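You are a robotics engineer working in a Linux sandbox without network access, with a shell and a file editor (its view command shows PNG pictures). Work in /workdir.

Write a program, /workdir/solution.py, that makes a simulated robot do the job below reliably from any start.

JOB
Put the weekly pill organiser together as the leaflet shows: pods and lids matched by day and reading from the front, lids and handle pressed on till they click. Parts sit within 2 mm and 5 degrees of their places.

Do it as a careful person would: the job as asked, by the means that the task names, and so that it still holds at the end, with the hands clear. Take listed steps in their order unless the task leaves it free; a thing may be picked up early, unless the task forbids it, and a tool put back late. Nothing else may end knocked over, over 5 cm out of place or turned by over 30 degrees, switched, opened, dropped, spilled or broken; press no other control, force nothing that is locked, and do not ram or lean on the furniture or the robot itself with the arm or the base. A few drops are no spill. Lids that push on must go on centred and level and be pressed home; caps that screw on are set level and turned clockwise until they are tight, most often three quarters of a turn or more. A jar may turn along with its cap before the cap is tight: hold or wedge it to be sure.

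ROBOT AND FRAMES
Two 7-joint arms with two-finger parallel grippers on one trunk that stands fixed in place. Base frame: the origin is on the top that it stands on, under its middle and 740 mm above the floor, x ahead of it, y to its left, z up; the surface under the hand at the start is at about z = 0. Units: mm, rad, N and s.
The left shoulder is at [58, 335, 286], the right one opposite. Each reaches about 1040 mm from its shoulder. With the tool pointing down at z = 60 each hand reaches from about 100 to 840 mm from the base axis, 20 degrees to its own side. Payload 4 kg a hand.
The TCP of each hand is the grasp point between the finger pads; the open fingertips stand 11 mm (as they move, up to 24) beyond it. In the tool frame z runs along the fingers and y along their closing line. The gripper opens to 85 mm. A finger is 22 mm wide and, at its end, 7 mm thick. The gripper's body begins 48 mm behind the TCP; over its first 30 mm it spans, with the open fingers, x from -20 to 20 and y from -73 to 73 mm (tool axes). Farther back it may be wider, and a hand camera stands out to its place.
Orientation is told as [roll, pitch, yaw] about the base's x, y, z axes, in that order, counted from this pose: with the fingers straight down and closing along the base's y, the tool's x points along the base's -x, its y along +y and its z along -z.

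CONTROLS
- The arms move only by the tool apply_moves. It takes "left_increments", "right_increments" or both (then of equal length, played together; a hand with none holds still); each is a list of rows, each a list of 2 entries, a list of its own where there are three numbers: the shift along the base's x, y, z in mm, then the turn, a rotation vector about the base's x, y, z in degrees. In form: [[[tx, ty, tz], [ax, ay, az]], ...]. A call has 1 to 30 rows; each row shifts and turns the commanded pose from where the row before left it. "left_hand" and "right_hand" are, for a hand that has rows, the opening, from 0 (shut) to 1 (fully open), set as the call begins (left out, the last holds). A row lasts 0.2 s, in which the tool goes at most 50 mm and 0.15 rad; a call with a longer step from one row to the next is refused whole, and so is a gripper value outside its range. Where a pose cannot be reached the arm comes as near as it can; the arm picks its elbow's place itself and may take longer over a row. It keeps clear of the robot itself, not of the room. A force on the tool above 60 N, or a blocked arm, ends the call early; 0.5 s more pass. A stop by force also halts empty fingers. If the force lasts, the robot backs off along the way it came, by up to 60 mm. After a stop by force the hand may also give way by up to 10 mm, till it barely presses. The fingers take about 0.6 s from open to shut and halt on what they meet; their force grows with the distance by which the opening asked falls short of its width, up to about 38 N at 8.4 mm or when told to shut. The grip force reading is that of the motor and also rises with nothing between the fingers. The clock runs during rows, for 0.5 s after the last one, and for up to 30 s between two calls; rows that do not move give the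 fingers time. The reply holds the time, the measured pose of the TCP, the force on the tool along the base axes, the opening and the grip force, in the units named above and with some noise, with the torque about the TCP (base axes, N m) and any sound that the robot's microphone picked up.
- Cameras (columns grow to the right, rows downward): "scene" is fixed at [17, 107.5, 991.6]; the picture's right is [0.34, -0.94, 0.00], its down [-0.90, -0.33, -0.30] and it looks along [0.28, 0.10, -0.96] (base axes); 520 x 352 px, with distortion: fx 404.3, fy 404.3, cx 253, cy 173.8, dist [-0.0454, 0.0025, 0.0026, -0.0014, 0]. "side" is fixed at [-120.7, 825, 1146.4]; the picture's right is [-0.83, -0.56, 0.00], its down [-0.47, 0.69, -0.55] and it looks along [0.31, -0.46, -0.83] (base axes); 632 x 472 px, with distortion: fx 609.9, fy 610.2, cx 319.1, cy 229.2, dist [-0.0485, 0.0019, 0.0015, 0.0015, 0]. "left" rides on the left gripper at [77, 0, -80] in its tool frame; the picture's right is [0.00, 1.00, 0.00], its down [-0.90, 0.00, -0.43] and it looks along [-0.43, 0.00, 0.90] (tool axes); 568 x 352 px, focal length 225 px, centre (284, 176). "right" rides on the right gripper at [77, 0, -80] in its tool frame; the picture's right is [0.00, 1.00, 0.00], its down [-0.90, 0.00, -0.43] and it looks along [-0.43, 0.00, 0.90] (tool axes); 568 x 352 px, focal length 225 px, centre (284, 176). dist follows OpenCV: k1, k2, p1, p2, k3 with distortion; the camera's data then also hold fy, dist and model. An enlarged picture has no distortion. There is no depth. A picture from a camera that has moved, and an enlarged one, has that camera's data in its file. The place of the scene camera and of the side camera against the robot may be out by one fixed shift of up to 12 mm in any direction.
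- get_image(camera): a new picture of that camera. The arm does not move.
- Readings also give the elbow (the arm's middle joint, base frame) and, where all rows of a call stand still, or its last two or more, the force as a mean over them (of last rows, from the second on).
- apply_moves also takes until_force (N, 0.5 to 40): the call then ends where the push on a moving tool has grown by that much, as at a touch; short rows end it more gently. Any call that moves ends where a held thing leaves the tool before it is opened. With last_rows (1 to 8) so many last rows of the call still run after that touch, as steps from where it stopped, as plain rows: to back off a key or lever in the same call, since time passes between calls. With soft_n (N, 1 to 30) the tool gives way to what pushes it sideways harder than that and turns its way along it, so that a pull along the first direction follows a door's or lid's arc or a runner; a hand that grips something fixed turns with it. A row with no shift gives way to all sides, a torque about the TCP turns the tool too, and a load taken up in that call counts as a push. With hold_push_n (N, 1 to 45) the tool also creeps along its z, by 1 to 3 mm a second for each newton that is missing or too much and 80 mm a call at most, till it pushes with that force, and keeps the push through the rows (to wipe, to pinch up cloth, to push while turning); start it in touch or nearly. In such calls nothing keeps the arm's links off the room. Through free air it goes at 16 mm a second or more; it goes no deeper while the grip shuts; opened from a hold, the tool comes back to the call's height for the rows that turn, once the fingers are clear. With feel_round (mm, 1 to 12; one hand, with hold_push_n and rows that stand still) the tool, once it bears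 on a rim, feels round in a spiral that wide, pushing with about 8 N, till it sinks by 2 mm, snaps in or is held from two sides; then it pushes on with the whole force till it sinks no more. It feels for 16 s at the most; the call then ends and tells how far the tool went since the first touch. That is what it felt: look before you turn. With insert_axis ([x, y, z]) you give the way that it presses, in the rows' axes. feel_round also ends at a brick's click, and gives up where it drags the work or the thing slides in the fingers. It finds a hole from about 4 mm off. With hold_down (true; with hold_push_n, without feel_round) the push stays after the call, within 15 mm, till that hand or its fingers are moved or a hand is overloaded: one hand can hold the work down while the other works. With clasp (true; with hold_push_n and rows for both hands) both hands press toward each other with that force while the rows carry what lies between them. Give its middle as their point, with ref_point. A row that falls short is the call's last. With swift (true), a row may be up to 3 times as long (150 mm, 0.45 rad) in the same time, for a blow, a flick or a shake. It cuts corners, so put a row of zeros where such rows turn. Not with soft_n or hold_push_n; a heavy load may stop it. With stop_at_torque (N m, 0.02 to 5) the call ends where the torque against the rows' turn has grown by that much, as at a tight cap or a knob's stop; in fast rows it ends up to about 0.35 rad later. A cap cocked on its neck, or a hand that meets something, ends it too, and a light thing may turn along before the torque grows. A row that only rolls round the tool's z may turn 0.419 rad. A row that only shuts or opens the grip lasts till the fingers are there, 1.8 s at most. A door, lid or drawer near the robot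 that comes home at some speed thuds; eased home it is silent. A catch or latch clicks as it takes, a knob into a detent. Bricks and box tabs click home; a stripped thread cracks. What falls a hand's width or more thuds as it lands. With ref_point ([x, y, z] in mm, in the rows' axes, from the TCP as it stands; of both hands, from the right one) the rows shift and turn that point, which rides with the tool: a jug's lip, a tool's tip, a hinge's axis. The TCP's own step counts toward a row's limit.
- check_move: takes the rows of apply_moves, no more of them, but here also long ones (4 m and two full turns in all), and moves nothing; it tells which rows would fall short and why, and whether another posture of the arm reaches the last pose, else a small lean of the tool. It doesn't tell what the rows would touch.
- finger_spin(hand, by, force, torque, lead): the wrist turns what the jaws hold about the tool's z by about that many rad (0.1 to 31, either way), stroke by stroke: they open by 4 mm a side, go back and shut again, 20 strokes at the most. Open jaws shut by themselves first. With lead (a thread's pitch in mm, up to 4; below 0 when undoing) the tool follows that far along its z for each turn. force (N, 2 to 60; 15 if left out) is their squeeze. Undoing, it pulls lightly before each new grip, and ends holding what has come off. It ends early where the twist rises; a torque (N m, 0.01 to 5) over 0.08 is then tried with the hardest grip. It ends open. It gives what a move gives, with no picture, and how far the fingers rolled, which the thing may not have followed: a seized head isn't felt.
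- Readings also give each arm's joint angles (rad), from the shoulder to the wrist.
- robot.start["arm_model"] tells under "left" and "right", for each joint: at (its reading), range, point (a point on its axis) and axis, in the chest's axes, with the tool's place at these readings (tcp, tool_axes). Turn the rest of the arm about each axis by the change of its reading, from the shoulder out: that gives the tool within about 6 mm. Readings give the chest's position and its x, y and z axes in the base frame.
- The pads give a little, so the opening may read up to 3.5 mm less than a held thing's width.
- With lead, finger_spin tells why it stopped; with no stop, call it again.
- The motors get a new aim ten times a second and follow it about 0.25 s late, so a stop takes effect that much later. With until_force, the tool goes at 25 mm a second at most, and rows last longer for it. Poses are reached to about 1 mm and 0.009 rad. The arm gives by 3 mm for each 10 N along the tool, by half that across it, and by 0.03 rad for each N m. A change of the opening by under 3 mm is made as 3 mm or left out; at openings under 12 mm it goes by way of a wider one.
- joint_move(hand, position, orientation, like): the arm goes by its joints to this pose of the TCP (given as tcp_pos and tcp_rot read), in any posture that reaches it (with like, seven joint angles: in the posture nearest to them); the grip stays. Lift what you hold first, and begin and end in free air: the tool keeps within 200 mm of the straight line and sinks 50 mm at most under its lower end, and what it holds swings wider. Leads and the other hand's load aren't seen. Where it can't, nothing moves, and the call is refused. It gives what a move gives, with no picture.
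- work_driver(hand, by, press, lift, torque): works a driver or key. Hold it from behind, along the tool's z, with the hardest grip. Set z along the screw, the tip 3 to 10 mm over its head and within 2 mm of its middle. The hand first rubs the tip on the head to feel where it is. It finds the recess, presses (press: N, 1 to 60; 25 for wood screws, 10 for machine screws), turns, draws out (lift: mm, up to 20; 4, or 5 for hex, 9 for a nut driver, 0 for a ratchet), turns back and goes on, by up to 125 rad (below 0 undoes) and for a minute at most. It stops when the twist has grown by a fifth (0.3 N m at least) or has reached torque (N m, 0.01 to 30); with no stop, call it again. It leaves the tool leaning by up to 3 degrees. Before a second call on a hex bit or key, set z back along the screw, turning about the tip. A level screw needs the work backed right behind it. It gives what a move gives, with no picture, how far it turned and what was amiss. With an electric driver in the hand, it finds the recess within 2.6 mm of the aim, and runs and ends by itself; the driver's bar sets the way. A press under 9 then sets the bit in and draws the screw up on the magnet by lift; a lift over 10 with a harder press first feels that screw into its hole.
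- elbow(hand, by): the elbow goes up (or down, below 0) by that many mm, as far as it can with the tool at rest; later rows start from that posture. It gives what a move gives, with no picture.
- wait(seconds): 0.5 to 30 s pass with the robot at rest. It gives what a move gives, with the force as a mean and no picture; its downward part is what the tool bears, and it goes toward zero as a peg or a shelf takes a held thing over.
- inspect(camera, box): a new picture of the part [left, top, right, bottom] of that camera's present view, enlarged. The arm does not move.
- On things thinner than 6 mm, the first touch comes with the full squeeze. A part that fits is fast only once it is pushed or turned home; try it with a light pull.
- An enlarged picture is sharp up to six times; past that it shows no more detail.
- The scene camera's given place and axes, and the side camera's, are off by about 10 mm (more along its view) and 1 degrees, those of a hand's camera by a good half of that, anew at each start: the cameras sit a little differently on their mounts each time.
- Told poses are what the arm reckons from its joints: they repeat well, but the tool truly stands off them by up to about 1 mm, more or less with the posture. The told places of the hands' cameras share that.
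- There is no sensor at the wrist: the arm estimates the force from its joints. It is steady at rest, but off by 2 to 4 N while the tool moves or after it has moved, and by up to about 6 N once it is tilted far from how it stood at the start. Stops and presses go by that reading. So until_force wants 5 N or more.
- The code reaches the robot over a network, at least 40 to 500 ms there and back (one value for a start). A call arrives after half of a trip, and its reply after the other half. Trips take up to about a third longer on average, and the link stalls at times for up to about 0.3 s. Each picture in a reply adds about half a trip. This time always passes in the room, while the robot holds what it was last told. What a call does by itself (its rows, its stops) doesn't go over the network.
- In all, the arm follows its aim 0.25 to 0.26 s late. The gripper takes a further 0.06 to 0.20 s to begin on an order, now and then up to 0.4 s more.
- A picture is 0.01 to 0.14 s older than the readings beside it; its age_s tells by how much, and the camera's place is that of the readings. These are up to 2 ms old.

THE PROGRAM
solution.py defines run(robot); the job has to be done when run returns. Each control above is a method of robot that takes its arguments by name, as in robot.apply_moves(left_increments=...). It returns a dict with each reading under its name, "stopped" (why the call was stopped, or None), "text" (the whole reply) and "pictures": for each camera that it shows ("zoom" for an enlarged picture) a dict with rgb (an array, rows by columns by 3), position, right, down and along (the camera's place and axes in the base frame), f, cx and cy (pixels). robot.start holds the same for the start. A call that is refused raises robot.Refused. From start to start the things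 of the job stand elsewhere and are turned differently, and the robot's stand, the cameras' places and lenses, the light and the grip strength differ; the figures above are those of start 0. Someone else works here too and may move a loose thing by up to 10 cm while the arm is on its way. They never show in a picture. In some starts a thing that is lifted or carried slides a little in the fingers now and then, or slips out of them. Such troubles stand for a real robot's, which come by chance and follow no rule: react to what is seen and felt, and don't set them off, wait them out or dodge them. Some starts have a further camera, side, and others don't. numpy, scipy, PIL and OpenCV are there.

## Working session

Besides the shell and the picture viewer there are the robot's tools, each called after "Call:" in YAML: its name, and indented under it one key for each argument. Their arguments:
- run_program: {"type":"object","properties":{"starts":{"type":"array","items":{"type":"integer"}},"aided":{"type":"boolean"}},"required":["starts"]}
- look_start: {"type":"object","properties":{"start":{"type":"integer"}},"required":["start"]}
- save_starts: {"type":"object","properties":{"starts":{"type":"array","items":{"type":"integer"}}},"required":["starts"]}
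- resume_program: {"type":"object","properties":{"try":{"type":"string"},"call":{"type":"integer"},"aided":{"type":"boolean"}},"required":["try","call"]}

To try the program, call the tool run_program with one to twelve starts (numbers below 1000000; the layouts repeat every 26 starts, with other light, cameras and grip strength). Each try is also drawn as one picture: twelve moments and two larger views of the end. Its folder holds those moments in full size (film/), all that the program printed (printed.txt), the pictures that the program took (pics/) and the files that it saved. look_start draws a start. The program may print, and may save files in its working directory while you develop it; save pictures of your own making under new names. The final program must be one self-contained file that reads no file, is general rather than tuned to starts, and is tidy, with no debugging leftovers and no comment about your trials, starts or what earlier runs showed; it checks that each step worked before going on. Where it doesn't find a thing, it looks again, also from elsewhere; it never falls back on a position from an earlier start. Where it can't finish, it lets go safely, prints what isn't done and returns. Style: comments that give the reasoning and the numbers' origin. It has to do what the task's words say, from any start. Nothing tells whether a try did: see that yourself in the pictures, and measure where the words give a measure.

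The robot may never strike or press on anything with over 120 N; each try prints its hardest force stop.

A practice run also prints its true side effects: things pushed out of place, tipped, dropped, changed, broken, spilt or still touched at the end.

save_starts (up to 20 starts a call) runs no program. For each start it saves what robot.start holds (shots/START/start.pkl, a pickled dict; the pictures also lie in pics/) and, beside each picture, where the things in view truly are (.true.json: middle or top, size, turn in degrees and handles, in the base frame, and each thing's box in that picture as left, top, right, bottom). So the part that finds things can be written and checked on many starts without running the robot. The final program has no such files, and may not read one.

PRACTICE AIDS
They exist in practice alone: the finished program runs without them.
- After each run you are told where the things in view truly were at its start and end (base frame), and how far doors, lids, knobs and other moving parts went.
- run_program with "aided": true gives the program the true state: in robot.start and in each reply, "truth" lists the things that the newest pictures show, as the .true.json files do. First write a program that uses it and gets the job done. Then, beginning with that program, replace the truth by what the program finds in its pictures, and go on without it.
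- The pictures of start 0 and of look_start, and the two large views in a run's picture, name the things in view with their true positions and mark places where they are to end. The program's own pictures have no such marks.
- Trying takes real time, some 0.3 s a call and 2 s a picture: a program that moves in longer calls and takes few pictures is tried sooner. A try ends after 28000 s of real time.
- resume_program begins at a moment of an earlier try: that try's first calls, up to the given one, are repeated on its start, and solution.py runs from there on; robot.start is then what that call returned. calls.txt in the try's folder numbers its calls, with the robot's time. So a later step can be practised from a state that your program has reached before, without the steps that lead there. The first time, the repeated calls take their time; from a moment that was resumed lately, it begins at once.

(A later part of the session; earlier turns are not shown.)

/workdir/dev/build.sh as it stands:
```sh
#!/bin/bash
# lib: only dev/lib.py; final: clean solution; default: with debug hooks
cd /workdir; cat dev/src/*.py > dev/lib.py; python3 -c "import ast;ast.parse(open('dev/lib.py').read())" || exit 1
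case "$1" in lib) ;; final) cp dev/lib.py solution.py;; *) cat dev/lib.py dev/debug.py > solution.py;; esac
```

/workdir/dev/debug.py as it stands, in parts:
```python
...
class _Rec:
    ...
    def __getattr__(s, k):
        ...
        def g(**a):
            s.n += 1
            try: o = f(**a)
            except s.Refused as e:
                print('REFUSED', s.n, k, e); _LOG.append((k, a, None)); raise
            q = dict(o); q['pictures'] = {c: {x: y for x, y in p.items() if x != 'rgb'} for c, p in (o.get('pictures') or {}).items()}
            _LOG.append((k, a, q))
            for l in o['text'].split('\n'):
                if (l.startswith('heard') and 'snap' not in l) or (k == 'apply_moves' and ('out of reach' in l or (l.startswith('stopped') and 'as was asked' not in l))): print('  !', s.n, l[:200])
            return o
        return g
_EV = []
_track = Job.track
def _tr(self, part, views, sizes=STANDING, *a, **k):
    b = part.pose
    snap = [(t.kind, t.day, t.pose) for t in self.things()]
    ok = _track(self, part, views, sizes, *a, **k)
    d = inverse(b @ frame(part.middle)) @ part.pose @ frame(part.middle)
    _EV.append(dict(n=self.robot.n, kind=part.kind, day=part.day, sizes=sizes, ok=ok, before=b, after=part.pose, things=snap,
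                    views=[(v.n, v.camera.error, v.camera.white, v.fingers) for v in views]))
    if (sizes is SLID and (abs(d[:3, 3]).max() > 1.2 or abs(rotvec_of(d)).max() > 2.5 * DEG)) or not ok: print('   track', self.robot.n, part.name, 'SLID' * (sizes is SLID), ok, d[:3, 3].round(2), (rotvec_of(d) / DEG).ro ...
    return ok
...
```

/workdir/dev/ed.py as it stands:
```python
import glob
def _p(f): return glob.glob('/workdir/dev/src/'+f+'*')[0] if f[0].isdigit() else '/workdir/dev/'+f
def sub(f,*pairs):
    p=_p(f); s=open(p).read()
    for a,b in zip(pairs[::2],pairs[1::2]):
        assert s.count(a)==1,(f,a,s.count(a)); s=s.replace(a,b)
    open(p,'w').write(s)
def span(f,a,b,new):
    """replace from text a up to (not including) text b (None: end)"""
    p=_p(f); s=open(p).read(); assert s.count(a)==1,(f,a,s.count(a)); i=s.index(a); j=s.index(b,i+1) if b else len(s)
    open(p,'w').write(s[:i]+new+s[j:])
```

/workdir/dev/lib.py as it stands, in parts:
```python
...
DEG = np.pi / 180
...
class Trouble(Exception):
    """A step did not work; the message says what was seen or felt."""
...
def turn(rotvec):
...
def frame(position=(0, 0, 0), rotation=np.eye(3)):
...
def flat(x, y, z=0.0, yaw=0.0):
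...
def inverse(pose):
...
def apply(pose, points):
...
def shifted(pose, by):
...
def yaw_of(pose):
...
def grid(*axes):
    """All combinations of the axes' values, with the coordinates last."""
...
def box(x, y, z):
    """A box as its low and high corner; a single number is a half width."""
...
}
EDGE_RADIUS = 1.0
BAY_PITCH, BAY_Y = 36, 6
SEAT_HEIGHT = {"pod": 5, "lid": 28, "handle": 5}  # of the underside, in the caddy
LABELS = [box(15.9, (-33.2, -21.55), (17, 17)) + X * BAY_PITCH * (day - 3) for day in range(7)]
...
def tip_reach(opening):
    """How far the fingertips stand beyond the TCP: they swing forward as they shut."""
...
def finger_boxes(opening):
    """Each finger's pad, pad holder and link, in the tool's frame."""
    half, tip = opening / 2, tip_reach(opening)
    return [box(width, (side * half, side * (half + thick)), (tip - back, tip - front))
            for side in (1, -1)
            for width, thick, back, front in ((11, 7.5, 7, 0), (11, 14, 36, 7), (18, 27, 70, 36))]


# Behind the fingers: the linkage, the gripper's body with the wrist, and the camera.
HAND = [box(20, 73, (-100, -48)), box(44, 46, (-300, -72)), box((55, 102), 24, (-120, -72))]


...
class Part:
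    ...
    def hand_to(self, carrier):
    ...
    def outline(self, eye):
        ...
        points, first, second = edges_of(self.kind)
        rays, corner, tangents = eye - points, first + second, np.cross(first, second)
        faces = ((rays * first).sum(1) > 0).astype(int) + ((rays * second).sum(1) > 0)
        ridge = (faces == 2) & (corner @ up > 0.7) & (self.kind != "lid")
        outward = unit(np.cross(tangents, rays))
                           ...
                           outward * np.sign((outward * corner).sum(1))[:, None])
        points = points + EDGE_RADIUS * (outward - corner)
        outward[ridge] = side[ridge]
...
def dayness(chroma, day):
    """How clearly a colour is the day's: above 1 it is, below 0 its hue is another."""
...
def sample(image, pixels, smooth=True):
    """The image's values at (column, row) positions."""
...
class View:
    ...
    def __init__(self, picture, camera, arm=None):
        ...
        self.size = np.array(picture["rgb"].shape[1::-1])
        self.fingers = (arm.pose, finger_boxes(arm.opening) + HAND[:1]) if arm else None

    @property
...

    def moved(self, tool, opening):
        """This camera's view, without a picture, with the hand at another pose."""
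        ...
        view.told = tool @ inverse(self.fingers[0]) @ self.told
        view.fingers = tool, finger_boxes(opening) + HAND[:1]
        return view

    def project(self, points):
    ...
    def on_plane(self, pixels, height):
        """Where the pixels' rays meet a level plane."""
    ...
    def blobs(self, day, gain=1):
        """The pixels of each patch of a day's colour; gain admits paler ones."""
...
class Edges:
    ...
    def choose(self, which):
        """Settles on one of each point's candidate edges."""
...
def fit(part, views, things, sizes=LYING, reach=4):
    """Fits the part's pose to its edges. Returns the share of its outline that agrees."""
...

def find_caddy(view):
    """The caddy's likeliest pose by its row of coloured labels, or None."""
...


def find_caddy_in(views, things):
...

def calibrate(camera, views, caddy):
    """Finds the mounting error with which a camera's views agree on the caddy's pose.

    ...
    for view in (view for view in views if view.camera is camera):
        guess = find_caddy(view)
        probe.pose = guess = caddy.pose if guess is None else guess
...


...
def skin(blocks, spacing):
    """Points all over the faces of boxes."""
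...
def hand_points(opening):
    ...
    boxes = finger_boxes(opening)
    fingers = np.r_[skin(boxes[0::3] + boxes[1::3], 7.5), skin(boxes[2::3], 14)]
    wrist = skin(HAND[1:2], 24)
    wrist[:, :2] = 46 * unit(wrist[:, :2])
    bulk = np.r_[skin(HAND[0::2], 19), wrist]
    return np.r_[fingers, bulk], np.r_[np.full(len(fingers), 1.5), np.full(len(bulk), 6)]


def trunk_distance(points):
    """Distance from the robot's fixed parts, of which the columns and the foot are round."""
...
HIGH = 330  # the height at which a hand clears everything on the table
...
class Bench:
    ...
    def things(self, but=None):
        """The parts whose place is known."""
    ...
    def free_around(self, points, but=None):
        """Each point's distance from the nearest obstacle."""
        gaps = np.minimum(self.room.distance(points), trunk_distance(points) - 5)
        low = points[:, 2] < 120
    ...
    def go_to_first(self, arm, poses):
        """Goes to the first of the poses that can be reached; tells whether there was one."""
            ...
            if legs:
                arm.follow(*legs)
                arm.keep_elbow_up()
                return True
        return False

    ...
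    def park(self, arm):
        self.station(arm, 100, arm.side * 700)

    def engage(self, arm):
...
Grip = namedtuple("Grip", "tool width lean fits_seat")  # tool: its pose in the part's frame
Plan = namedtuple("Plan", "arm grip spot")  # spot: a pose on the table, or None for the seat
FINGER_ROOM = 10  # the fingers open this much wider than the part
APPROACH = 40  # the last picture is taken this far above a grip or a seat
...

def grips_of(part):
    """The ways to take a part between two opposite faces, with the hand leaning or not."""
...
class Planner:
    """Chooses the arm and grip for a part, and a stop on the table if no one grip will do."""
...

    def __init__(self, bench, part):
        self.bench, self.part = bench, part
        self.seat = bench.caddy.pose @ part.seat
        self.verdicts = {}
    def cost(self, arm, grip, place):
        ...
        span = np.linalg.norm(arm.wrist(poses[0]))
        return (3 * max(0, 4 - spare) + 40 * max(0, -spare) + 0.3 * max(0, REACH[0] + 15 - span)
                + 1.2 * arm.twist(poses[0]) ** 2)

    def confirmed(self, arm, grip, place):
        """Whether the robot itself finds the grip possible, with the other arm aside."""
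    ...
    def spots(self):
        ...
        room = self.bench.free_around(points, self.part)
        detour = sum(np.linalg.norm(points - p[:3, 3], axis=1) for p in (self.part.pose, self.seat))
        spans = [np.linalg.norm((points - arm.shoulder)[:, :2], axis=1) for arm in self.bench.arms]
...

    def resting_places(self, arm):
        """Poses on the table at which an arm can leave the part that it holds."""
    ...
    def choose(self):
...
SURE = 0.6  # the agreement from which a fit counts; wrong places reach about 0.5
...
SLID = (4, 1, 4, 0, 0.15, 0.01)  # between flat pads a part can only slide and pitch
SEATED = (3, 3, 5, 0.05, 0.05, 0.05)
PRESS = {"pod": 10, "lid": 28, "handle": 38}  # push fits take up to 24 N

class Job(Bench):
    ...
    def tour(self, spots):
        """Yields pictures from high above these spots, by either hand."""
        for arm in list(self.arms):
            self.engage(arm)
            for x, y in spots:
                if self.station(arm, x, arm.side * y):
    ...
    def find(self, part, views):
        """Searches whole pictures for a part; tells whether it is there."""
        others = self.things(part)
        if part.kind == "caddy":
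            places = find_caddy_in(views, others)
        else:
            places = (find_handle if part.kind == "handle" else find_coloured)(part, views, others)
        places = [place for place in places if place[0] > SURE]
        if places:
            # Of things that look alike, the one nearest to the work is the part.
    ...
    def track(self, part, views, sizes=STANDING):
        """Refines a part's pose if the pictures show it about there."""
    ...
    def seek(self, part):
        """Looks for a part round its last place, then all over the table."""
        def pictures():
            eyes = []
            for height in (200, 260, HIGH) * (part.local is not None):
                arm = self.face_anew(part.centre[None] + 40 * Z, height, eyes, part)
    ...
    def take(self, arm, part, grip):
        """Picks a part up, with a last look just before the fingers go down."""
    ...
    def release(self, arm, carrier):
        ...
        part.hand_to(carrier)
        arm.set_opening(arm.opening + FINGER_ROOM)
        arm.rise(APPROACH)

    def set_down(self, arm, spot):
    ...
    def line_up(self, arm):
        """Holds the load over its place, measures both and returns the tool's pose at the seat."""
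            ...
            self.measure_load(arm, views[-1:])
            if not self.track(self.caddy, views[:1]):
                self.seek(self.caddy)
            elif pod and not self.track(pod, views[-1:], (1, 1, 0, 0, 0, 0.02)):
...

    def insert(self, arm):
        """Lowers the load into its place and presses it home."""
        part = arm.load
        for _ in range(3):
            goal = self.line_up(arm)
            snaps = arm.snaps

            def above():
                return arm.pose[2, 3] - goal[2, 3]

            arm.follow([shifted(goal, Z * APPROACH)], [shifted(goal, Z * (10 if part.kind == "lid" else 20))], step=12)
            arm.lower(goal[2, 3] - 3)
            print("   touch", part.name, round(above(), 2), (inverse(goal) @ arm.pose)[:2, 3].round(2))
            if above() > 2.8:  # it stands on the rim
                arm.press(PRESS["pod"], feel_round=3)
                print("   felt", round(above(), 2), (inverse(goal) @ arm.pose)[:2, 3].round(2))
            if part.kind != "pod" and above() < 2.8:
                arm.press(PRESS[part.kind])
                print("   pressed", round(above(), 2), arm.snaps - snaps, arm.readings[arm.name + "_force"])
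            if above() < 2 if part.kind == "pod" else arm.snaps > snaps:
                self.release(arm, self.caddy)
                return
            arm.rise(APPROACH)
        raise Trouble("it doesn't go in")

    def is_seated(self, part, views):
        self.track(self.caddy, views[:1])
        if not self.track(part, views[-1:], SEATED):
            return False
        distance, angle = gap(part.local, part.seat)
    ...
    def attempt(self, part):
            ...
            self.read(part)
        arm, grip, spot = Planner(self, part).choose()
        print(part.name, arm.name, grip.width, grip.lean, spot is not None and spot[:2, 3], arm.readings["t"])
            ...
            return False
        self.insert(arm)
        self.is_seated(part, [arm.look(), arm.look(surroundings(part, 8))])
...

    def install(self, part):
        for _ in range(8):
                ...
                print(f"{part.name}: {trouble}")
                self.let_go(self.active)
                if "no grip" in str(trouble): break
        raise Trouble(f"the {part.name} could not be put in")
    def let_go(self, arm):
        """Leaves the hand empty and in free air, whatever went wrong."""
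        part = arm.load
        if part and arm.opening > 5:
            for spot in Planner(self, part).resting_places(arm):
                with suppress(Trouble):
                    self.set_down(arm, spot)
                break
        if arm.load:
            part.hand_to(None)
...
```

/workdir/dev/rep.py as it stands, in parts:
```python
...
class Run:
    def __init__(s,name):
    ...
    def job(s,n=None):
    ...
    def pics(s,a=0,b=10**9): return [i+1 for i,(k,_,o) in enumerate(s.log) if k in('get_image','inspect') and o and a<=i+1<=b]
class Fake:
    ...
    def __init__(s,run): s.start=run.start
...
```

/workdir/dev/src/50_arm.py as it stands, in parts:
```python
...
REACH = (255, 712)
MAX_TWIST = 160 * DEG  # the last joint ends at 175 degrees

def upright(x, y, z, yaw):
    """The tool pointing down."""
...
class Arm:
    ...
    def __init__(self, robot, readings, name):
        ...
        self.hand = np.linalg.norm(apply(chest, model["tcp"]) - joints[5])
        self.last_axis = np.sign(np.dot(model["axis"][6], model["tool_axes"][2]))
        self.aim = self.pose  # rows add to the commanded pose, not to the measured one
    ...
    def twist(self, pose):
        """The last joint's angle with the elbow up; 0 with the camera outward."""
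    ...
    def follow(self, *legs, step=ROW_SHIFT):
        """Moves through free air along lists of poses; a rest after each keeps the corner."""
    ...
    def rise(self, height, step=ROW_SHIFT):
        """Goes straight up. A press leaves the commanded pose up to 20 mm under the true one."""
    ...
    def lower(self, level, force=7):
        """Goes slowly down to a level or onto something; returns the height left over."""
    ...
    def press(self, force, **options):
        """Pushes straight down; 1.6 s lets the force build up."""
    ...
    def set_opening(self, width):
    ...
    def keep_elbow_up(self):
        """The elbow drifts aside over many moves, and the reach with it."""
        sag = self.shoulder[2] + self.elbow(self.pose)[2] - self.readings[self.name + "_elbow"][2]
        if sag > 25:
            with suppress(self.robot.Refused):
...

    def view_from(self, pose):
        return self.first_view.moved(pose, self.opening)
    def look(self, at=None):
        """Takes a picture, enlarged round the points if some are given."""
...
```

View /workdir/dev/a.png

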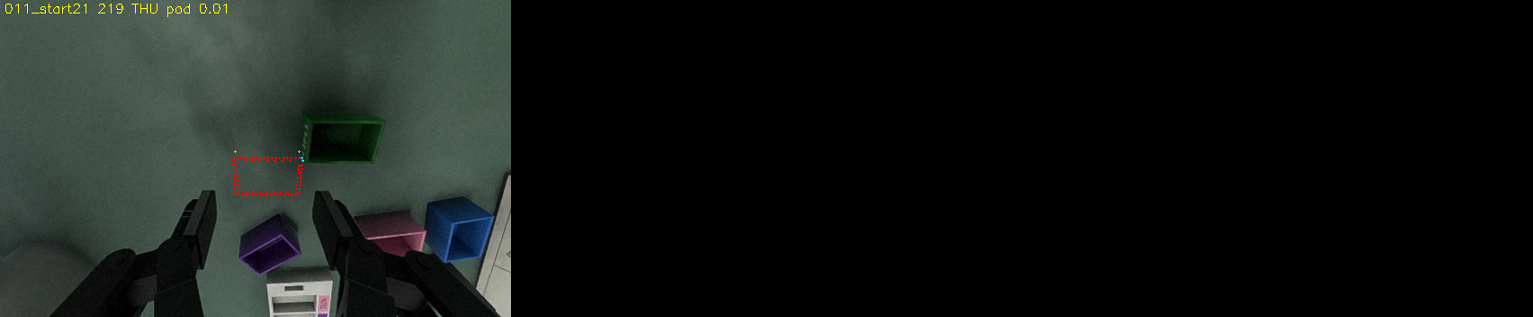

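```bash
cd /workdir/dev; cat > /tmp/e.py <<'E'
from ed import *
sub('20','''    """Each finger's pad, pad holder and link, in the tool's frame."""
    half, tip = opening / 2, tip_reach(opening)
    return [box(width, (side * half, side * (half + thick)), (tip - back, tip - front))
            for side in (1, -1)
            for width, thick, back, front in ((11, 7.5, 7, 0), (11, 14, 36, 7), (18, 27, 70, 36))]


# Behind the fingers: the linkage, the gripper's body with the wrist, and the camera.
HAND = [box(20, 73, (-100, -48)), box(44, 46, (-300, -72)), box((55, 102), 24, (-120, -72))]
''','''    """The two pads, pad holders and links, and the linkage behind them, in the tool's frame."""
    half, tip = opening / 2, tip_reach(opening)
    return [box(width, (side * half, side * (half + thick)), (tip - back, tip - front))
            for width, thick, back, front in ((11, 7.5, 7, 0), (11, 14, 36, 7), (18, 27, 70, 36))
            for side in (1, -1)] + [box(20, 64 + opening / 9, (-100, -48))]


WRIST = box(46, 46, (-300, -72))  # round, and the gripper's body with it
HAND_CAMERA = box((55, 102), 24, (-120, -72))
''','EDGE_RADIUS = 1.0\n','EDGE_RADIUS = {"caddy": 1, "pod": 1, "lid": 1, "handle": 3}\n',
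'EDGE_RADIUS * (outward','EDGE_RADIUS[self.kind] * (outward')
sub('30','''        self.fingers = (arm.pose, finger_boxes(arm.opening) + HAND[:1]) if arm else None
''','''        self.fingers = None
        if arm:
            self.place_fingers(arm.pose, arm.opening)
''','''    def moved(self''','''    def place_fingers(self, tool, opening):
        self.fingers = tool, finger_boxes(opening + 5)  # so that they don't hide what they hold

    def moved(self''','''        view.fingers = tool, finger_boxes(opening) + HAND[:1]
''','''        view.place_fingers(tool, opening)
''')
span('30','def find_caddy(view)','def calibrate(','''def guess_caddy(view, cargo=()):
    """The caddy's likeliest pose by the colours of its labels and its cargo, or None."""
    spots = []
    for day in range(7):
        for blob in view.blobs(day) + view.blobs(day, 2.5):  # from afar they blur into the white
            patch = view.on_plane(blob, 17)
            # A label is 32 x 12 mm, and makes one patch with its pod.
            if 14 < np.linalg.norm(np.ptp(patch, axis=0)) < (130 if cargo else 52):
                spots.append((day, (patch.min(0) + patch.max(0)) / 2))
    pattern = grid([-12, 0, 12], [-2, 2], [0]).reshape(-1, 3)
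    marks = [(day, label.mean(0) + pattern) for day, label in enumerate(LABELS)]
    marks += [(p.day, apply(p.local, 2 * p.middle + pattern * (1, 10, 1))) for p in cargo]
    steps = np.arange(-48, 49, 4) if cargo else [0]
    shifts = grid(steps, steps, [0]).reshape(-1, 1, 3)
    along = np.linspace(-140, 140, 15)
    body, around = (grid(along, ys, [17]).reshape(-1, 3) for ys in ([-8, 20, 33], [-52, 52]))
    masks = [dayness(2 * view.chroma, day) > 0.6 for day in range(7)]
    best, best_score = None, 0.45 * len(marks)
    for (i, a), (j, b) in itertools.combinations(spots, 2):
        if j - i < 2 or abs(np.linalg.norm(b - a) / (BAY_PITCH * (j - i)) - 1) > (0.25 if cargo else 0.1):
            continue
        pose = flat(*(a + b)[:2] / 2, 17, np.arctan2(*(b - a)[1::-1]))
        pose = pose @ frame(-(LABELS[i] + LABELS[j]).mean(0) / 2)
        scores = sum(sample(masks[day], view.project(apply(pose, points + shifts)), False).mean(1)
                     for day, points in marks)
        inside, outside = (np.median(sample(view.rgb, view.project(apply(pose, p))).min(-1))
                           for p in (body, around))
        # Its likeness on the leaflet has white all round.
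        if scores.max() > best_score and (cargo or inside > 1.3 * outside):
            best, best_score = pose @ frame(shifts[scores.argmax(), 0]), scores.max()
    return best


def find_caddy(caddy, views, things):
    """Places where the caddy may stand, as (agreement, pose)."""
    before, places = caddy.pose, []
    cargo = [t for t in things if t.carrier is caddy and t.day is not None]
    for view in views:
        if (guess := guess_caddy(view, cargo)) is not None:
            caddy.pose = guess
            fit(caddy, [view], things, reach=8)
            places.append((fit(caddy, [view], things), caddy.pose))
    caddy.pose = before
    return places


''')
sub('30','guess = find_caddy(view)','guess = guess_caddy(view)')
sub('40','''    fingers = np.r_[skin(boxes[0::3] + boxes[1::3], 7.5), skin(boxes[2::3], 14)]
    wrist = skin(HAND[1:2], 24)
''','''    fingers = np.r_[skin(boxes[:4], 7.5), skin(boxes[4:6], 14)]
    wrist = skin([WRIST], 24)
''','skin(HAND[0::2], 19)','skin([boxes[6], HAND_CAMERA], 19)','np.full(len(bulk), 6)','np.full(len(bulk), 5)')
sub('50','MAX_TWIST = 160','MAX_TWIST = 168','''    def view_from(''','''    def unwind(self):
        """With the upper arm upright, joints 1 and 3 share an axis and can trade their angles."""
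        joints = self.readings[self.name + "_joint angles"]
        if abs(joints[2]) > 0.4:
            like = [joints[0] + self.third_axis * joints[2], 0, 0, joints[3], 0, *joints[5:]]
            with suppress(self.robot.Refused):
                self.readings.update(self.robot.joint_move(
                    hand=self.name, position=self.readings[self.name + "_tcp_pos"],
                    orientation=self.readings[self.name + "_tcp_rot"], like=like))
                self.aim = self.pose

    def view_from(''','''        self.last_axis =''','''        hinge = np.cross(model["axis"][1], model["axis"][2])
        upright_third = turn(-model["at"][1] * np.array(model["axis"][1])) @ model["axis"][2]
        self.third_axis = float(np.sign(upright_third @ model["axis"][0]))
        self.last_axis ='''.replace('''        hinge = np.cross(model["axis"][1], model["axis"][2])\n''',''),'if sag > 25:','if sag > 35:')
sub('60','trunk_distance(points) - 5','trunk_distance(points) - 3','''        arm.follow(*legs)

    def station''','''        arm.follow(*legs)
        arm.keep_elbow_up()

    def station''','''        self.station(arm, 100, arm.side * 700)
''','''        """Swings a hand outward, to 310 mm from its shoulder, where the upper arm is upright."""
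        bearings = arm.side * np.arange(80, -60, -10) * DEG
        if self.go_to_first(arm, (flat(*arm.shoulder[:2], 0, bearing) @ upright(310, 0, HIGH, np.pi)
                                  for bearing in bearings)):
            arm.unwind()
        else:
            self.station(arm, 100, arm.side * 700)
''')
sub('65','''        return (3 * max(0, 4 - spare) + 40 * max(0, -spare) + 0.3 * max(0, REACH[0] + 15 - span)
                + 1.2 * arm.twist(poses[0]) ** 2)''','''        return (3 * max(0, 5 - spare) + 40 * max(0, -spare) + 0.3 * max(0, REACH[0] + 15 - span)
                + 0.25 * arm.twist(poses[0]) ** 4)''')
span('65','    def resting_places(',None,'''    def places(self):
        """Yields, spot by spot, the poses in which the part has room there."""
        hull = skin(self.part.boxes, 9)
        for spot in self.spots():
            poses = [flat(*spot[:2], 0, yaw) for yaw in np.arange(12) * 30 * DEG]
            yield [pose for pose in poses
                   if self.bench.free_around(apply(pose, hull), self.part).min() > 12]

    def takes(self):
        """The two best ways to pick the part up, as (cost, arm, grip)."""
        if self.part.carrier in self.bench.arms:
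            arm = self.part.carrier
            return [(0, arm, Grip(inverse(self.part.local), arm.opening, 0, False))]
        options = [(self.cost_of_taking(arm, grip) + 0.5 * grip.lean, arm, grip)
                   for arm in self.bench.arms for grip in grips_of(self.part)]
        possible = (take for take in cheapest(options) if self.confirmed(*take[1:], self.part.pose))
        return list(itertools.islice(possible, 2))

    def cost_of_taking(self, arm, grip):
        return self.cost(arm, grip, self.part.pose) + 3 * (arm is not self.bench.active)

    def to_table(self, onward=None):
        """A plan that leaves the part on a free spot, where an onward arm and grip can take it."""
        takes = self.takes()
        for places in self.places() if takes else ():
            options = []
            for place in places:
                later = self.cost(*onward, place) if onward else 0
                if later < 15:
                    options += [(cost + later + self.cost(arm, grip, place), Plan(arm, grip, place))
                                for cost, arm, grip in takes]
            for _, plan in cheapest(options)[:2]:
                if self.confirmed(*plan) and (not onward or self.confirmed(*onward, plan.spot)):
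                    return plan
        return None

    def to_seat(self):
        """A plan that takes the part to its seat, or to a stop on the way there."""
        options = []
        for arm, grip in itertools.product(self.bench.arms, grips_of(self.part)):
            if grip.fits_seat:
                put = self.cost(arm, grip, self.seat) + grip.lean
                options += [(put + self.cost_of_taking(arm, grip), arm, grip, False),
                            (put + self.STOP_COST, arm, grip, True)]
        for _, arm, grip, with_stop in cheapest(options):
            if not self.confirmed(arm, grip, self.seat):
                continue
            if with_stop and (plan := self.to_table((arm, grip))):
                return plan
            if not with_stop and self.confirmed(arm, grip, self.part.pose):
                return Plan(arm, grip, None)
        return None


''')
sub('65','''def grips_of(part):''','''def cheapest(options):
    """The options that aren't ruled out, by their cost, which comes first in each."""
    return sorted((option for option in options if option[0] < np.inf), key=lambda o: o[0])


def grips_of(part):''')
sub('70','''        others = self.things(part)
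        if part.kind == "caddy":
            places = find_caddy_in(views, others)
        else:
            places = (find_handle if part.kind == "handle" else find_coloured)(part, views, others)
        places = [place for place in places if place[0] > SURE]
''','''        finder = {"caddy": find_caddy, "handle": find_handle}.get(part.kind, find_coloured)
        places = [place for place in finder(part, views, self.things(part)) if place[0] > SURE]
''','''            eyes = []
            for height in (200''','''            yield self.active.look()
            eyes = []
            for height in (200''',
'PRESS = {','''# Stopped this high above its seat, a part stands on the rim; inside it stops at 0 to 1.5 mm.
RIM = {"pod": 5, "lid": 2.8, "handle": 6}
PRESS = {''')
span('70','    def insert(self','    def is_seated','''    def insert(self, arm):
        """Lowers the load into its place and presses it home."""
        part, snaps = arm.load, arm.snaps

        def above():
            return arm.pose[2, 3] - goal[2, 3]

        def home():
            return above() < 3 if part.kind == "pod" else arm.snaps > snaps

        for _ in range(3):
            goal = self.line_up(arm)
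            arm.follow([shifted(goal, Z * APPROACH)],
                       [shifted(goal, Z * (12 if part.kind == "lid" else 22))], step=12)
            arm.lower(goal[2, 3] - 3)
            print("   touch", part.name, round(above(), 2), (arm.pose - goal)[:2, 3].round(2))
            if not home() and above() < RIM[part.kind]:
                arm.press(PRESS[part.kind])
                print("   pressed", round(above(), 2), arm.snaps - snaps, arm.readings[arm.name + "_force"])
            if not home():
                arm.press(PRESS[part.kind], feel_round=3)
                print("   felt", round(above(), 2), arm.snaps - snaps, (arm.pose - goal)[:2, 3].round(2))
            if home():
                self.release(arm, self.caddy)
                return
            arm.rise(APPROACH)
        raise Trouble("it doesn't go in")

''')
sub('70','''        self.track(self.caddy, views[:1])
        if not self.track(part, views[-1:], SEATED):''','''        part.local = part.seat @ flat(0, 0, 0, np.pi * (part.local[0, 0] < 0))
        if not self.track(self.caddy, views[:1]):
            self.seek(self.caddy)
        if not self.track(part, views[-1:], SEATED):''')
span('70','''        arm, grip, spot = Planner(self, part).choose()''','''        self.insert(arm)''','''        plan = Planner(self, part).to_seat()
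        if not plan:
            part, plan = self.obstacle_to(part)
        arm, grip, spot = plan
        print(part.name, arm.name, grip.width, grip.lean, spot is not None and spot[:2, 3], arm.readings["t"])
        self.take(arm, part, grip)
        if spot is not None:
            self.set_down(arm, spot)
            return False
''')
sub('70','''    def install(self''','''    def obstacle_to(self, part):
        """The nearest loose part that may be in the hand's way, and a plan to put it aside."""
        hull = apply(part.pose, skin(part.boxes, 9))
        for distance, other in cheapest((other.distance(hull).min(), other) for other in self.parts
                                        if other is not part and other.carrier is None):
            if distance < 60 and (plan := Planner(self, other, part.centre).to_table()):
                return other, plan
        raise Trouble("no grip is free")

    def install(self''','''                self.let_go(self.active)
''','''                for arm in list(self.arms):
                    self.let_go(arm)
''','''        if part and arm.opening > 5:
            for spot in Planner(self, part).resting_places(arm):
                with suppress(Trouble):
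                    self.set_down(arm, spot)
                break
''','''        if part and arm.opening > 5 and (plan := Planner(self, part).to_table()):
            with suppress(Trouble):
                self.set_down(arm, plan.spot)
''','''        arm.set_opening(arm.opening + FINGER_ROOM)
        if arm.pose[2, 3] < 100:
''','''        if part or arm.pose[2, 3] < 100:
            arm.set_opening(arm.opening + FINGER_ROOM)
''')
sub('65','''    def __init__(self, bench, part):
        self.bench, self.part = bench, part
''','''    def __init__(self, bench, part, away_from=None):
        self.bench, self.part, self.away_from = bench, part, away_from
''','''        detour = sum(''','''        if self.away_from is not None:
            room[np.linalg.norm(points - self.away_from, axis=1) < 130] = 0
        detour = sum(''')
E
PYTHONPATH=. python3 /tmp/e.py; ./build.sh; cat > /tmp/q.py <<'E'
import sys; sys.path.insert(0,'/workdir/dev')
from rep import *
r=Run('011_start0'); j=r.job(413); print([a.third_axis for a in j.arms])
for p in j.parts[:9]: p.hand_to(j.caddy)
for n in r.pics(395,445):
    if r.log[n-1][0]=='get_image':
        t=time.time(); pl=find_caddy(j.caddy,[r.view(n)],j.things(j.caddy)); print(n,[(round(s,2),T[:2,3],round(yaw_of(T)/DEG,1)) for s,T in pl],round(time.time()-t,1))
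for name,i in (('011_start21',4),('011_start3',2)):
    r=Run(name); n=[e['n'] for e in r.ev][-1]; j=r.job(n); j.engage=lambda a:None
    for p in j.parts[:i]: p.hand_to(j.caddy)
    t=time.time(); pl=Planner(j,j.parts[i]).to_seat(); p=j.parts[i]
    if not pl: p,pl=j.obstacle_to(p)
    print(p.name,pl.arm.name,pl.grip[1:],pl.spot[:2,3],time.time()-t)
E
python3 /tmp/q.py
```

```text
[-1.0, -1.0]
395 [(np.float64(0.96), array([194.46, 223.85]), np.float64(-86.4))] 1.1
405 [] 0.3
412 [(np.float64(0.87), array([194.51, 223.56]), np.float64(-86.4))] 0.7
416 [(np.float64(0.85), array([194.5 , 224.03]), np.float64(-86.4))] 0.7
419 [(np.float64(0.94), array([194.48, 223.61]), np.float64(-86.4))] 0.8
422 [(np.float64(0.95), array([194.3 , 223.84]), np.float64(-86.3))] 2.0
425 [] 0.7
428 [(np.float64(0.0), array([195.57, 223.69]), np.float64(-86.6))] 0.8
431 [(np.float64(0.89), array([195.45, 223.91]), np.float64(-86.4))] 1.2
434 [] 0.2
437 [(np.float64(0.0), array([194.34, 224.08]), np.float64(-86.4))] 1.7
440 [] 0.2
443 [(np.float64(0.61), array([194.9 , 238.33]), np.float64(-86.5))] 0.7
FRI pod left (np.float64(32.0), 35, False) [390.  60.] 2.466296911239624
WED pod right (np.float64(50.0), 24, True) [180.  15.] 1.704683542251587
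```

```bash
cd /workdir/dev; cat > /tmp/e.py <<'E'
from ed import *
sub('debug.py','''_EV = []
''','''_EV = []
_fit = fit
_SC = [0]
def fit(*a, **k):
    _SC[0] = _fit(*a, **k); return _SC[0]
''','ok=ok,','ok=ok, score=_SC[0],',"ok, d[:3, 3]","ok, round(_SC[0], 2), d[:3, 3]",
"and 'as was asked' not in l)","and 'as was asked' not in l and 'it sank and' not in l)")
E
PYTHONPATH=. python3 /tmp/e.py; ./build.sh
cat > brief.sh <<'E'
#!/bin/bash
# one-line-per-part digest of a run's printed text
for d in /workdir/runs/$1*; do echo "== $(basename $d)"; grep -v '^$' $d/printed.txt | python3 -c "
import sys,re
out=[];cur=''
for l in sys.stdin:
    l=l.rstrip()
    m=re.match(r'(\w+ \w+|handle|caddy) (left|right) ([\d.]+) (\d+) (.*) [\d.]+$',l)
    if m: cur+=' |'+(m[1][:2]+m[1][4])+m[2][0].upper()+(m[4] if m[4]!='0' else '')+('>' if m[5]!='False' else ''); continue
    m=re.match(r'   (touch|pressed|felt) \D*?(-?[\d.]+) (\d )?',l)
    if m: cur+=' '+m[1][0]+'%.1f'%float(m[2])+('*'*int(m[3]) if m[3] else ''); continue
    m=re.match(r'   track .*SLID True \S+ \[(.*?)\]',l)
    if m:
        z=float(m[1].split()[2]); cur+=' s%.1f'%z if abs(z)>1.2 else ''; continue
    m=re.match(r'   seated .*?\[(.*?)\] \[(.*?)\]',l)
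    if m and max(abs(float(x)) for x in m[1].split())<1.5 and max(abs(float(x)) for x in m[2].split())<3.5: continue
    if cur: print(cur); cur=''
    print(l[:170])
"; done
E
chmod +x brief.sh
```

```text
(no output)
```

Call:
run_program:
  starts: [1,3,10,14,18,21]

```text
start 1: the program ran to its end; ended at 812 s after 521 calls; force stops 0; side effects: none; picture: runs/012_start1/film.png
truly, at the start (base frame, mm): pill caddy middle [215.0, -55.0, 9.0], turned 170.0 degrees; red day pod middle [188.0, 294.0, 14.0], turned -148.0 degrees; orange day pod middle [480.0, 233.0, 14.0], turned 37.0 degrees; yellow day pod middle [136.0, 154.0, 14.0], turned -59.0 degrees; green day pod middle [270.0, 285.0, 14.0], turned -93.0 degrees; blue day pod middle [363.0, 338.0, 14.0], turned -66.0 degrees; purple day pod middle [226.0, 101.0, 14.0], turned -118.0 degrees; pink day pod middle [294.0, 198.0, 14.0], turned -71.0 degrees; red pod lid middle [328.0, -285.0, 7.0], turned -114.0 degrees; orange pod lid middle [425.0, -171.0, 7.0], turned -72.0 degrees; yellow pod lid middle [138.0, -164.0, 7.0], turned -90.0 degrees; green pod lid middle [235.0, -175.0, 7.0], turned -53.0 degrees; blue pod lid middle [518.0, -236.0, 7.0], turned -71.0 degrees; purple pod lid middle [418.0, -269.0, 7.0], turned -92.0 degrees; pink pod lid middle [246.0, -314.0, 7.0], turned 0.0 degrees; caddy handle middle [409.0, 15.0, 32.0], turned -94.0 degrees
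truly, at the end (base frame, mm): pill caddy middle [215.0, -54.0, 9.0], turned 170.0 degrees; red day pod middle [321.0, -79.0, 19.0], turned 170.0 degrees; orange day pod middle [285.0, -73.0, 19.0], turned 170.0 degrees; yellow day pod middle [249.0, -67.0, 19.0], turned 170.0 degrees; green day pod middle [214.0, -61.0, 19.0], turned 170.0 degrees; blue day pod middle [179.0, -54.0, 19.0], turned -10.0 degrees; purple day pod middle [143.0, -48.0, 19.0], turned 170.0 degrees; pink day pod middle [108.0, -42.0, 19.0], turned 170.0 degrees; red pod lid middle [321.0, -79.0, 35.0], turned 170.0 degrees; orange pod lid middle [285.0, -73.0, 35.0], turned 170.0 degrees; yellow pod lid middle [249.0, -67.0, 35.0], turned 170.0 degrees; green pod lid middle [214.0, -61.0, 35.0], turned 170.0 degrees; blue pod lid middle [179.0, -54.0, 35.0], turned 170.0 degrees; purple pod lid middle [143.0, -48.0, 35.0], turned 170.0 degrees; pink pod lid middle [108.0, -42.0, 35.0], turned 170.0 degrees; caddy handle middle [214.0, -60.0, 37.0], turned -10.0 degrees

start 3: the program ran to its end; ended at 1062 s after 635 calls; force stops 0; side effects: none; picture: runs/012_start3/film.png
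truly, at the start (base frame, mm): pill caddy middle [173.0, 118.0, 9.0], turned -4.0 degrees; red day pod middle [177.0, 358.0, 14.0], turned -79.0 degrees; orange day pod middle [443.0, 361.0, 14.0], turned -71.0 degrees; yellow day pod middle [71.0, 227.0, 14.0], turned -95.0 degrees; green day pod middle [274.0, 402.0, 14.0], turned 146.0 degrees; blue day pod middle [352.0, 392.0, 14.0], turned -86.0 degrees; purple day pod middle [315.0, 238.0, 14.0], turned -95.0 degrees; pink day pod middle [311.0, 293.0, 14.0], turned -82.0 degrees; red pod lid middle [289.0, -213.0, 7.0], turned -85.0 degrees; orange pod lid middle [262.0, -31.0, 7.0], turned -110.0 degrees; yellow pod lid middle [119.0, -38.0, 7.0], turned -118.0 degrees; green pod lid middle [345.0, -48.0, 7.0], turned -119.0 degrees; blue pod lid middle [351.0, -117.0, 7.0], turned -84.0 degrees; purple pod lid middle [429.0, -187.0, 7.0], turned -125.0 degrees; pink pod lid middle [140.0, -210.0, 7.0], turned -57.0 degrees; caddy handle middle [411.0, 77.0, 32.0], turned -93.0 degrees
truly, at the end (base frame, mm): pill caddy middle [175.0, 110.0, 9.0], turned -4.0 degrees; red day pod middle [68.0, 124.0, 19.0], turned -4.0 degrees; orange day pod middle [104.0, 121.0, 19.0], turned -4.0 degrees; yellow day pod middle [140.0, 119.0, 19.0], turned -4.0 degrees; green day pod middle [176.0, 116.0, 19.0], turned -4.0 degrees; blue day pod middle [212.0, 114.0, 19.0], turned -4.0 degrees; purple day pod middle [247.0, 111.0, 19.0], turned -4.0 degrees; pink day pod middle [283.0, 108.0, 19.0], turned -4.0 degrees; red pod lid middle [68.0, 124.0, 35.0], turned -4.0 degrees; orange pod lid middle [104.0, 121.0, 35.0], turned -4.0 degrees; yellow pod lid middle [140.0, 119.0, 35.0], turned -4.0 degrees;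 green pod lid middle [176.0, 116.0, 35.0], turned -4.0 degrees; blue pod lid middle [212.0, 114.0, 35.0], turned -5.0 degrees; purple pod lid middle [247.0, 111.0, 35.0], turned -4.0 degrees; pink pod lid middle [283.0, 108.0, 35.0], turned -4.0 degrees; caddy handle middle [176.0, 116.0, 37.0], turned 176.0 degrees

start 10: the program ran to its end; ended at 758 s after 507 calls; force stops 0; side effects: none; picture: runs/012_start10/film.png
truly, at the start (base frame, mm): pill caddy middle [214.0, 58.0, 9.0], turned 33.0 degrees; red day pod middle [258.0, 290.0, 14.0], turned 166.0 degrees; orange day pod middle [542.0, 253.0, 14.0], turned -101.0 degrees; yellow day pod middle [170.0, 211.0, 14.0], turned 61.0 degrees; green day pod middle [321.0, 291.0, 14.0], turned -90.0 degrees; blue day pod middle [404.0, 267.0, 14.0], turned -53.0 degrees; purple day pod middle [305.0, 220.0, 14.0], turned -91.0 degrees; pink day pod middle [407.0, 165.0, 14.0], turned -82.0 degrees; red pod lid middle [334.0, -263.0, 7.0], turned -110.0 degrees; orange pod lid middle [406.0, -208.0, 7.0], turned -86.0 degrees; yellow pod lid middle [230.0, -133.0, 7.0], turned -62.0 degrees; green pod lid middle [338.0, -170.0, 7.0], turned -97.0 degrees; blue pod lid middle [509.0, -285.0, 7.0], turned -105.0 degrees; purple pod lid middle [407.0, -308.0, 7.0], turned -102.0 degrees; pink pod lid middle [181.0, -234.0, 7.0], turned -98.0 degrees; caddy handle middle [463.0, -10.0, 32.0], turned -106.0 degrees
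truly, at the end (base frame, mm): pill caddy middle [218.0, 55.0, 9.0], turned 32.0 degrees; red day pod middle [124.0, 2.0, 19.0], turned 32.0 degrees; orange day pod middle [154.0, 21.0, 19.0], turned 32.0 degrees; yellow day pod middle [184.0, 40.0, 19.0], turned 32.0 degrees; green day pod middle [215.0, 60.0, 19.0], turned 32.0 degrees; blue day pod middle [245.0, 80.0, 19.0], turned 32.0 degrees; purple day pod middle [276.0, 98.0, 19.0], turned 32.0 degrees; pink day pod middle [307.0, 117.0, 19.0], turned 32.0 degrees; red pod lid middle [124.0, 2.0, 35.0], turned 32.0 degrees; orange pod lid middle [154.0, 21.0, 35.0], turned 32.0 degrees; yellow pod lid middle [184.0, 40.0, 35.0], turned 32.0 degrees; green pod lid middle [215.0, 60.0, 35.0], turned 31.0 degrees; blue pod lid middle [245.0, 80.0, 35.0], turned 32.0 degrees; purple pod lid middle [276.0, 98.0, 35.0], turned 32.0 degrees; pink pod lid middle [307.0, 117.0, 35.0], turned 32.0 degrees; caddy handle middle [215.0, 60.0, 37.0], turned -148.0 degrees

start 14: the program ran to its end; ended at 721 s after 624 calls; force stops 0; side effects: none; picture: runs/012_start14/film.png
truly, at the start (base frame, mm): pill caddy middle [226.0, 283.0, 9.0], turned -119.0 degrees; red day pod middle [372.0, 527.0, 14.0], turned 59.0 degrees; orange day pod middle [623.0, 299.0, 14.0], turned -119.0 degrees; yellow day pod middle [383.0, 250.0, 14.0], turned -145.0 degrees; green day pod middle [404.0, 437.0, 14.0], turned -51.0 degrees; blue day pod middle [505.0, 388.0, 14.0], turned -114.0 degrees; purple day pod middle [427.0, 355.0, 14.0], turned -123.0 degrees; pink day pod middle [512.0, 262.0, 14.0], turned -146.0 degrees; red pod lid middle [97.0, 19.0, 7.0], turned -117.0 degrees; orange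 pod lid middle [265.0, -17.0, 7.0], turned 145.0 degrees; yellow pod lid middle [83.0, 126.0, 7.0], turned -122.0 degrees; green pod lid middle [202.0, 29.0, 7.0], turned -111.0 degrees; blue pod lid middle [227.0, -118.0, 7.0], turned -106.0 degrees; purple pod lid middle [147.0, -58.0, 7.0], turned -112.0 degrees; pink pod lid middle [7.0, 154.0, 7.0], turned 68.0 degrees; caddy handle middle [396.0, 120.0, 32.0], turned -149.0 degrees
truly, at the end (base frame, mm): pill caddy middle [225.0, 283.0, 9.0], turned -120.0 degrees; red day pod middle [284.0, 374.0, 19.0], turned -120.0 degrees; orange day pod middle [266.0, 343.0, 19.0], turned -120.0 degrees; yellow day pod middle [248.0, 311.0, 19.0], turned -120.0 degrees; green day pod middle [230.0, 280.0, 19.0], turned -120.0 degrees; blue day pod middle [212.0, 249.0, 19.0], turned -120.0 degrees; purple day pod middle [194.0, 218.0, 19.0], turned -120.0 degrees; pink day pod middle [176.0, 186.0, 19.0], turned -120.0 degrees; red pod lid middle [284.0, 374.0, 35.0], turned -120.0 degrees; orange pod lid middle [266.0, 343.0, 35.0], turned -120.0 degrees; yellow pod lid middle [248.0, 311.0, 35.0], turned -120.0 degrees; green pod lid middle [230.0, 280.0, 35.0], turned -120.0 degrees; blue pod lid middle [212.0, 249.0, 35.0], turned -120.0 degrees; purple pod lid middle [194.0, 218.0, 35.0], turned -120.0 degrees; pink pod lid middle [176.0, 186.0, 35.0], turned -120.0 degrees; caddy handle middle [230.0, 280.0, 37.0], turned 60.0 degrees

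start 18: the program ran to its end; ended at 959 s after 537 calls; force stops 0; side effects: none; picture: runs/012_start18/film.png
truly, at the start (base frame, mm): pill caddy middle [233.0, -31.0, 9.0], turned -7.0 degrees; red day pod middle [152.0, 310.0, 14.0], turned -109.0 degrees; orange day pod middle [484.0, 314.0, 14.0], turned 65.0 degrees; yellow day pod middle [167.0, 116.0, 14.0], turned -84.0 degrees; green day pod middle [254.0, 330.0, 14.0], turned -68.0 degrees; blue day pod middle [363.0, 357.0, 14.0], turned -89.0 degrees; purple day pod middle [276.0, 230.0, 14.0], turned -15.0 degrees; pink day pod middle [376.0, 238.0, 14.0], turned -92.0 degrees; red pod lid middle [325.0, -211.0, 7.0], turned -85.0 degrees; orange pod lid middle [403.0, -155.0, 7.0], turned -105.0 degrees; yellow pod lid middle [196.0, -132.0, 7.0], turned -111.0 degrees; green pod lid middle [323.0, -124.0, 7.0], turned -74.0 degrees; blue pod lid middle [518.0, -217.0, 7.0], turned 138.0 degrees; purple pod lid middle [381.0, -279.0, 7.0], turned -101.0 degrees; pink pod lid middle [260.0, -272.0, 7.0], turned -66.0 degrees; caddy handle middle [440.0, 73.0, 32.0], turned -85.0 degrees
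truly, at the end (base frame, mm): pill caddy middle [233.0, -32.0, 9.0], turned -5.0 degrees; red day pod middle [127.0, -16.0, 19.0], turned -6.0 degrees; orange day pod middle [162.0, -20.0, 19.0], turned -6.0 degrees; yellow day pod middle [198.0, -23.0, 19.0], turned -5.0 degrees; green day pod middle [234.0, -27.0, 19.0], turned -5.0 degrees; blue day pod middle [270.0, -29.0, 19.0], turned -5.0 degrees; purple day pod middle [306.0, -33.0, 19.0], turned -5.0 degrees; pink day pod middle [342.0, -36.0, 19.0], turned -5.0 degrees; red pod lid middle [127.0, -16.0, 35.0], turned -6.0 degrees; orange pod lid middle [162.0, -20.0, 35.0], turned -6.0 degrees; yellow pod lid middle [198.0, -23.0, 35.0], turned -5.0 degrees; green pod lid middle [234.0, -27.0, 35.0], turned -5.0 degrees; blue pod lid middle [270.0, -29.0, 35.0], turned -5.0 degrees; purple pod lid middle [306.0, -33.0, 35.0], turned -6.0 degrees; pink pod lid middle [342.0, -36.0, 35.0], turned -5.0 degrees; caddy handle middle [234.0, -26.0, 37.0], turned 175.0 degrees

start 21: the program ran to its end; ended at 1051 s after 833 calls; force stops 0; side effects: none; picture: runs/012_start21/film.png
truly, at the start (base frame, mm): pill caddy middle [305.0, 111.0, 9.0], turned 79.0 degrees; red day pod middle [168.0, 322.0, 14.0], turned -98.0 degrees; orange day pod middle [483.0, 381.0, 14.0], turned 93.0 degrees; yellow day pod middle [193.0, 255.0, 14.0], turned -72.0 degrees; green day pod middle [337.0, 398.0, 14.0], turned -106.0 degrees; blue day pod middle [486.0, 287.0, 14.0], turned -3.0 degrees; purple day pod middle [316.0, 316.0, 14.0], turned -68.0 degrees; pink day pod middle [425.0, 296.0, 14.0], turned -97.0 degrees; red pod lid middle [323.0, -212.0, 7.0], turned -161.0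 degrees; orange pod lid middle [423.0, -103.0, 7.0], turned -18.0 degrees; yellow pod lid middle [193.0, -40.0, 7.0], turned -125.0 degrees; green pod lid middle [315.0, -106.0, 7.0], turned -105.0 degrees; blue pod lid middle [429.0, -229.0, 7.0], turned -94.0 degrees; purple pod lid middle [400.0, -166.0, 7.0], turned -90.0 degrees; pink pod lid middle [169.0, -155.0, 7.0], turned -119.0 degrees; caddy handle middle [460.0, 98.0, 32.0], turned -98.0 degrees
truly, at the end (base frame, mm): pill caddy middle [307.0, 107.0, 9.0], turned 79.0 degrees; red day pod middle [280.0, 3.0, 19.0], turned 79.0 degrees; orange day pod middle [287.0, 38.0, 19.0], turned 78.0 degrees; yellow day pod middle [294.0, 73.0, 19.0], turned 79.0 degrees; green day pod middle [301.0, 108.0, 19.0], turned 79.0 degrees; blue day pod middle [308.0, 144.0, 19.0], turned 79.0 degrees; purple day pod middle [315.0, 180.0, 19.0], turned 79.0 degrees; pink day pod middle [322.0, 215.0, 19.0], turned 79.0 degrees; red pod lid middle [276.0, 4.0, 37.0], turned 78.0 degrees; orange pod lid middle [423.0, -103.0, 7.0], turned -18.0 degrees; yellow pod lid middle [193.0, -40.0, 7.0], turned -125.0 degrees; green pod lid middle [315.0, -106.0, 7.0], turned -105.0 degrees; blue pod lid middle [429.0, -229.0, 7.0], turned -94.0 degrees; purple pod lid middle [400.0, -166.0, 7.0], turned -90.0 degrees; pink pod lid middle [169.0, -155.0, 7.0], turned -119.0 degrees; caddy handle middle [460.0, 98.0, 32.0], turned -98.0 degrees
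```

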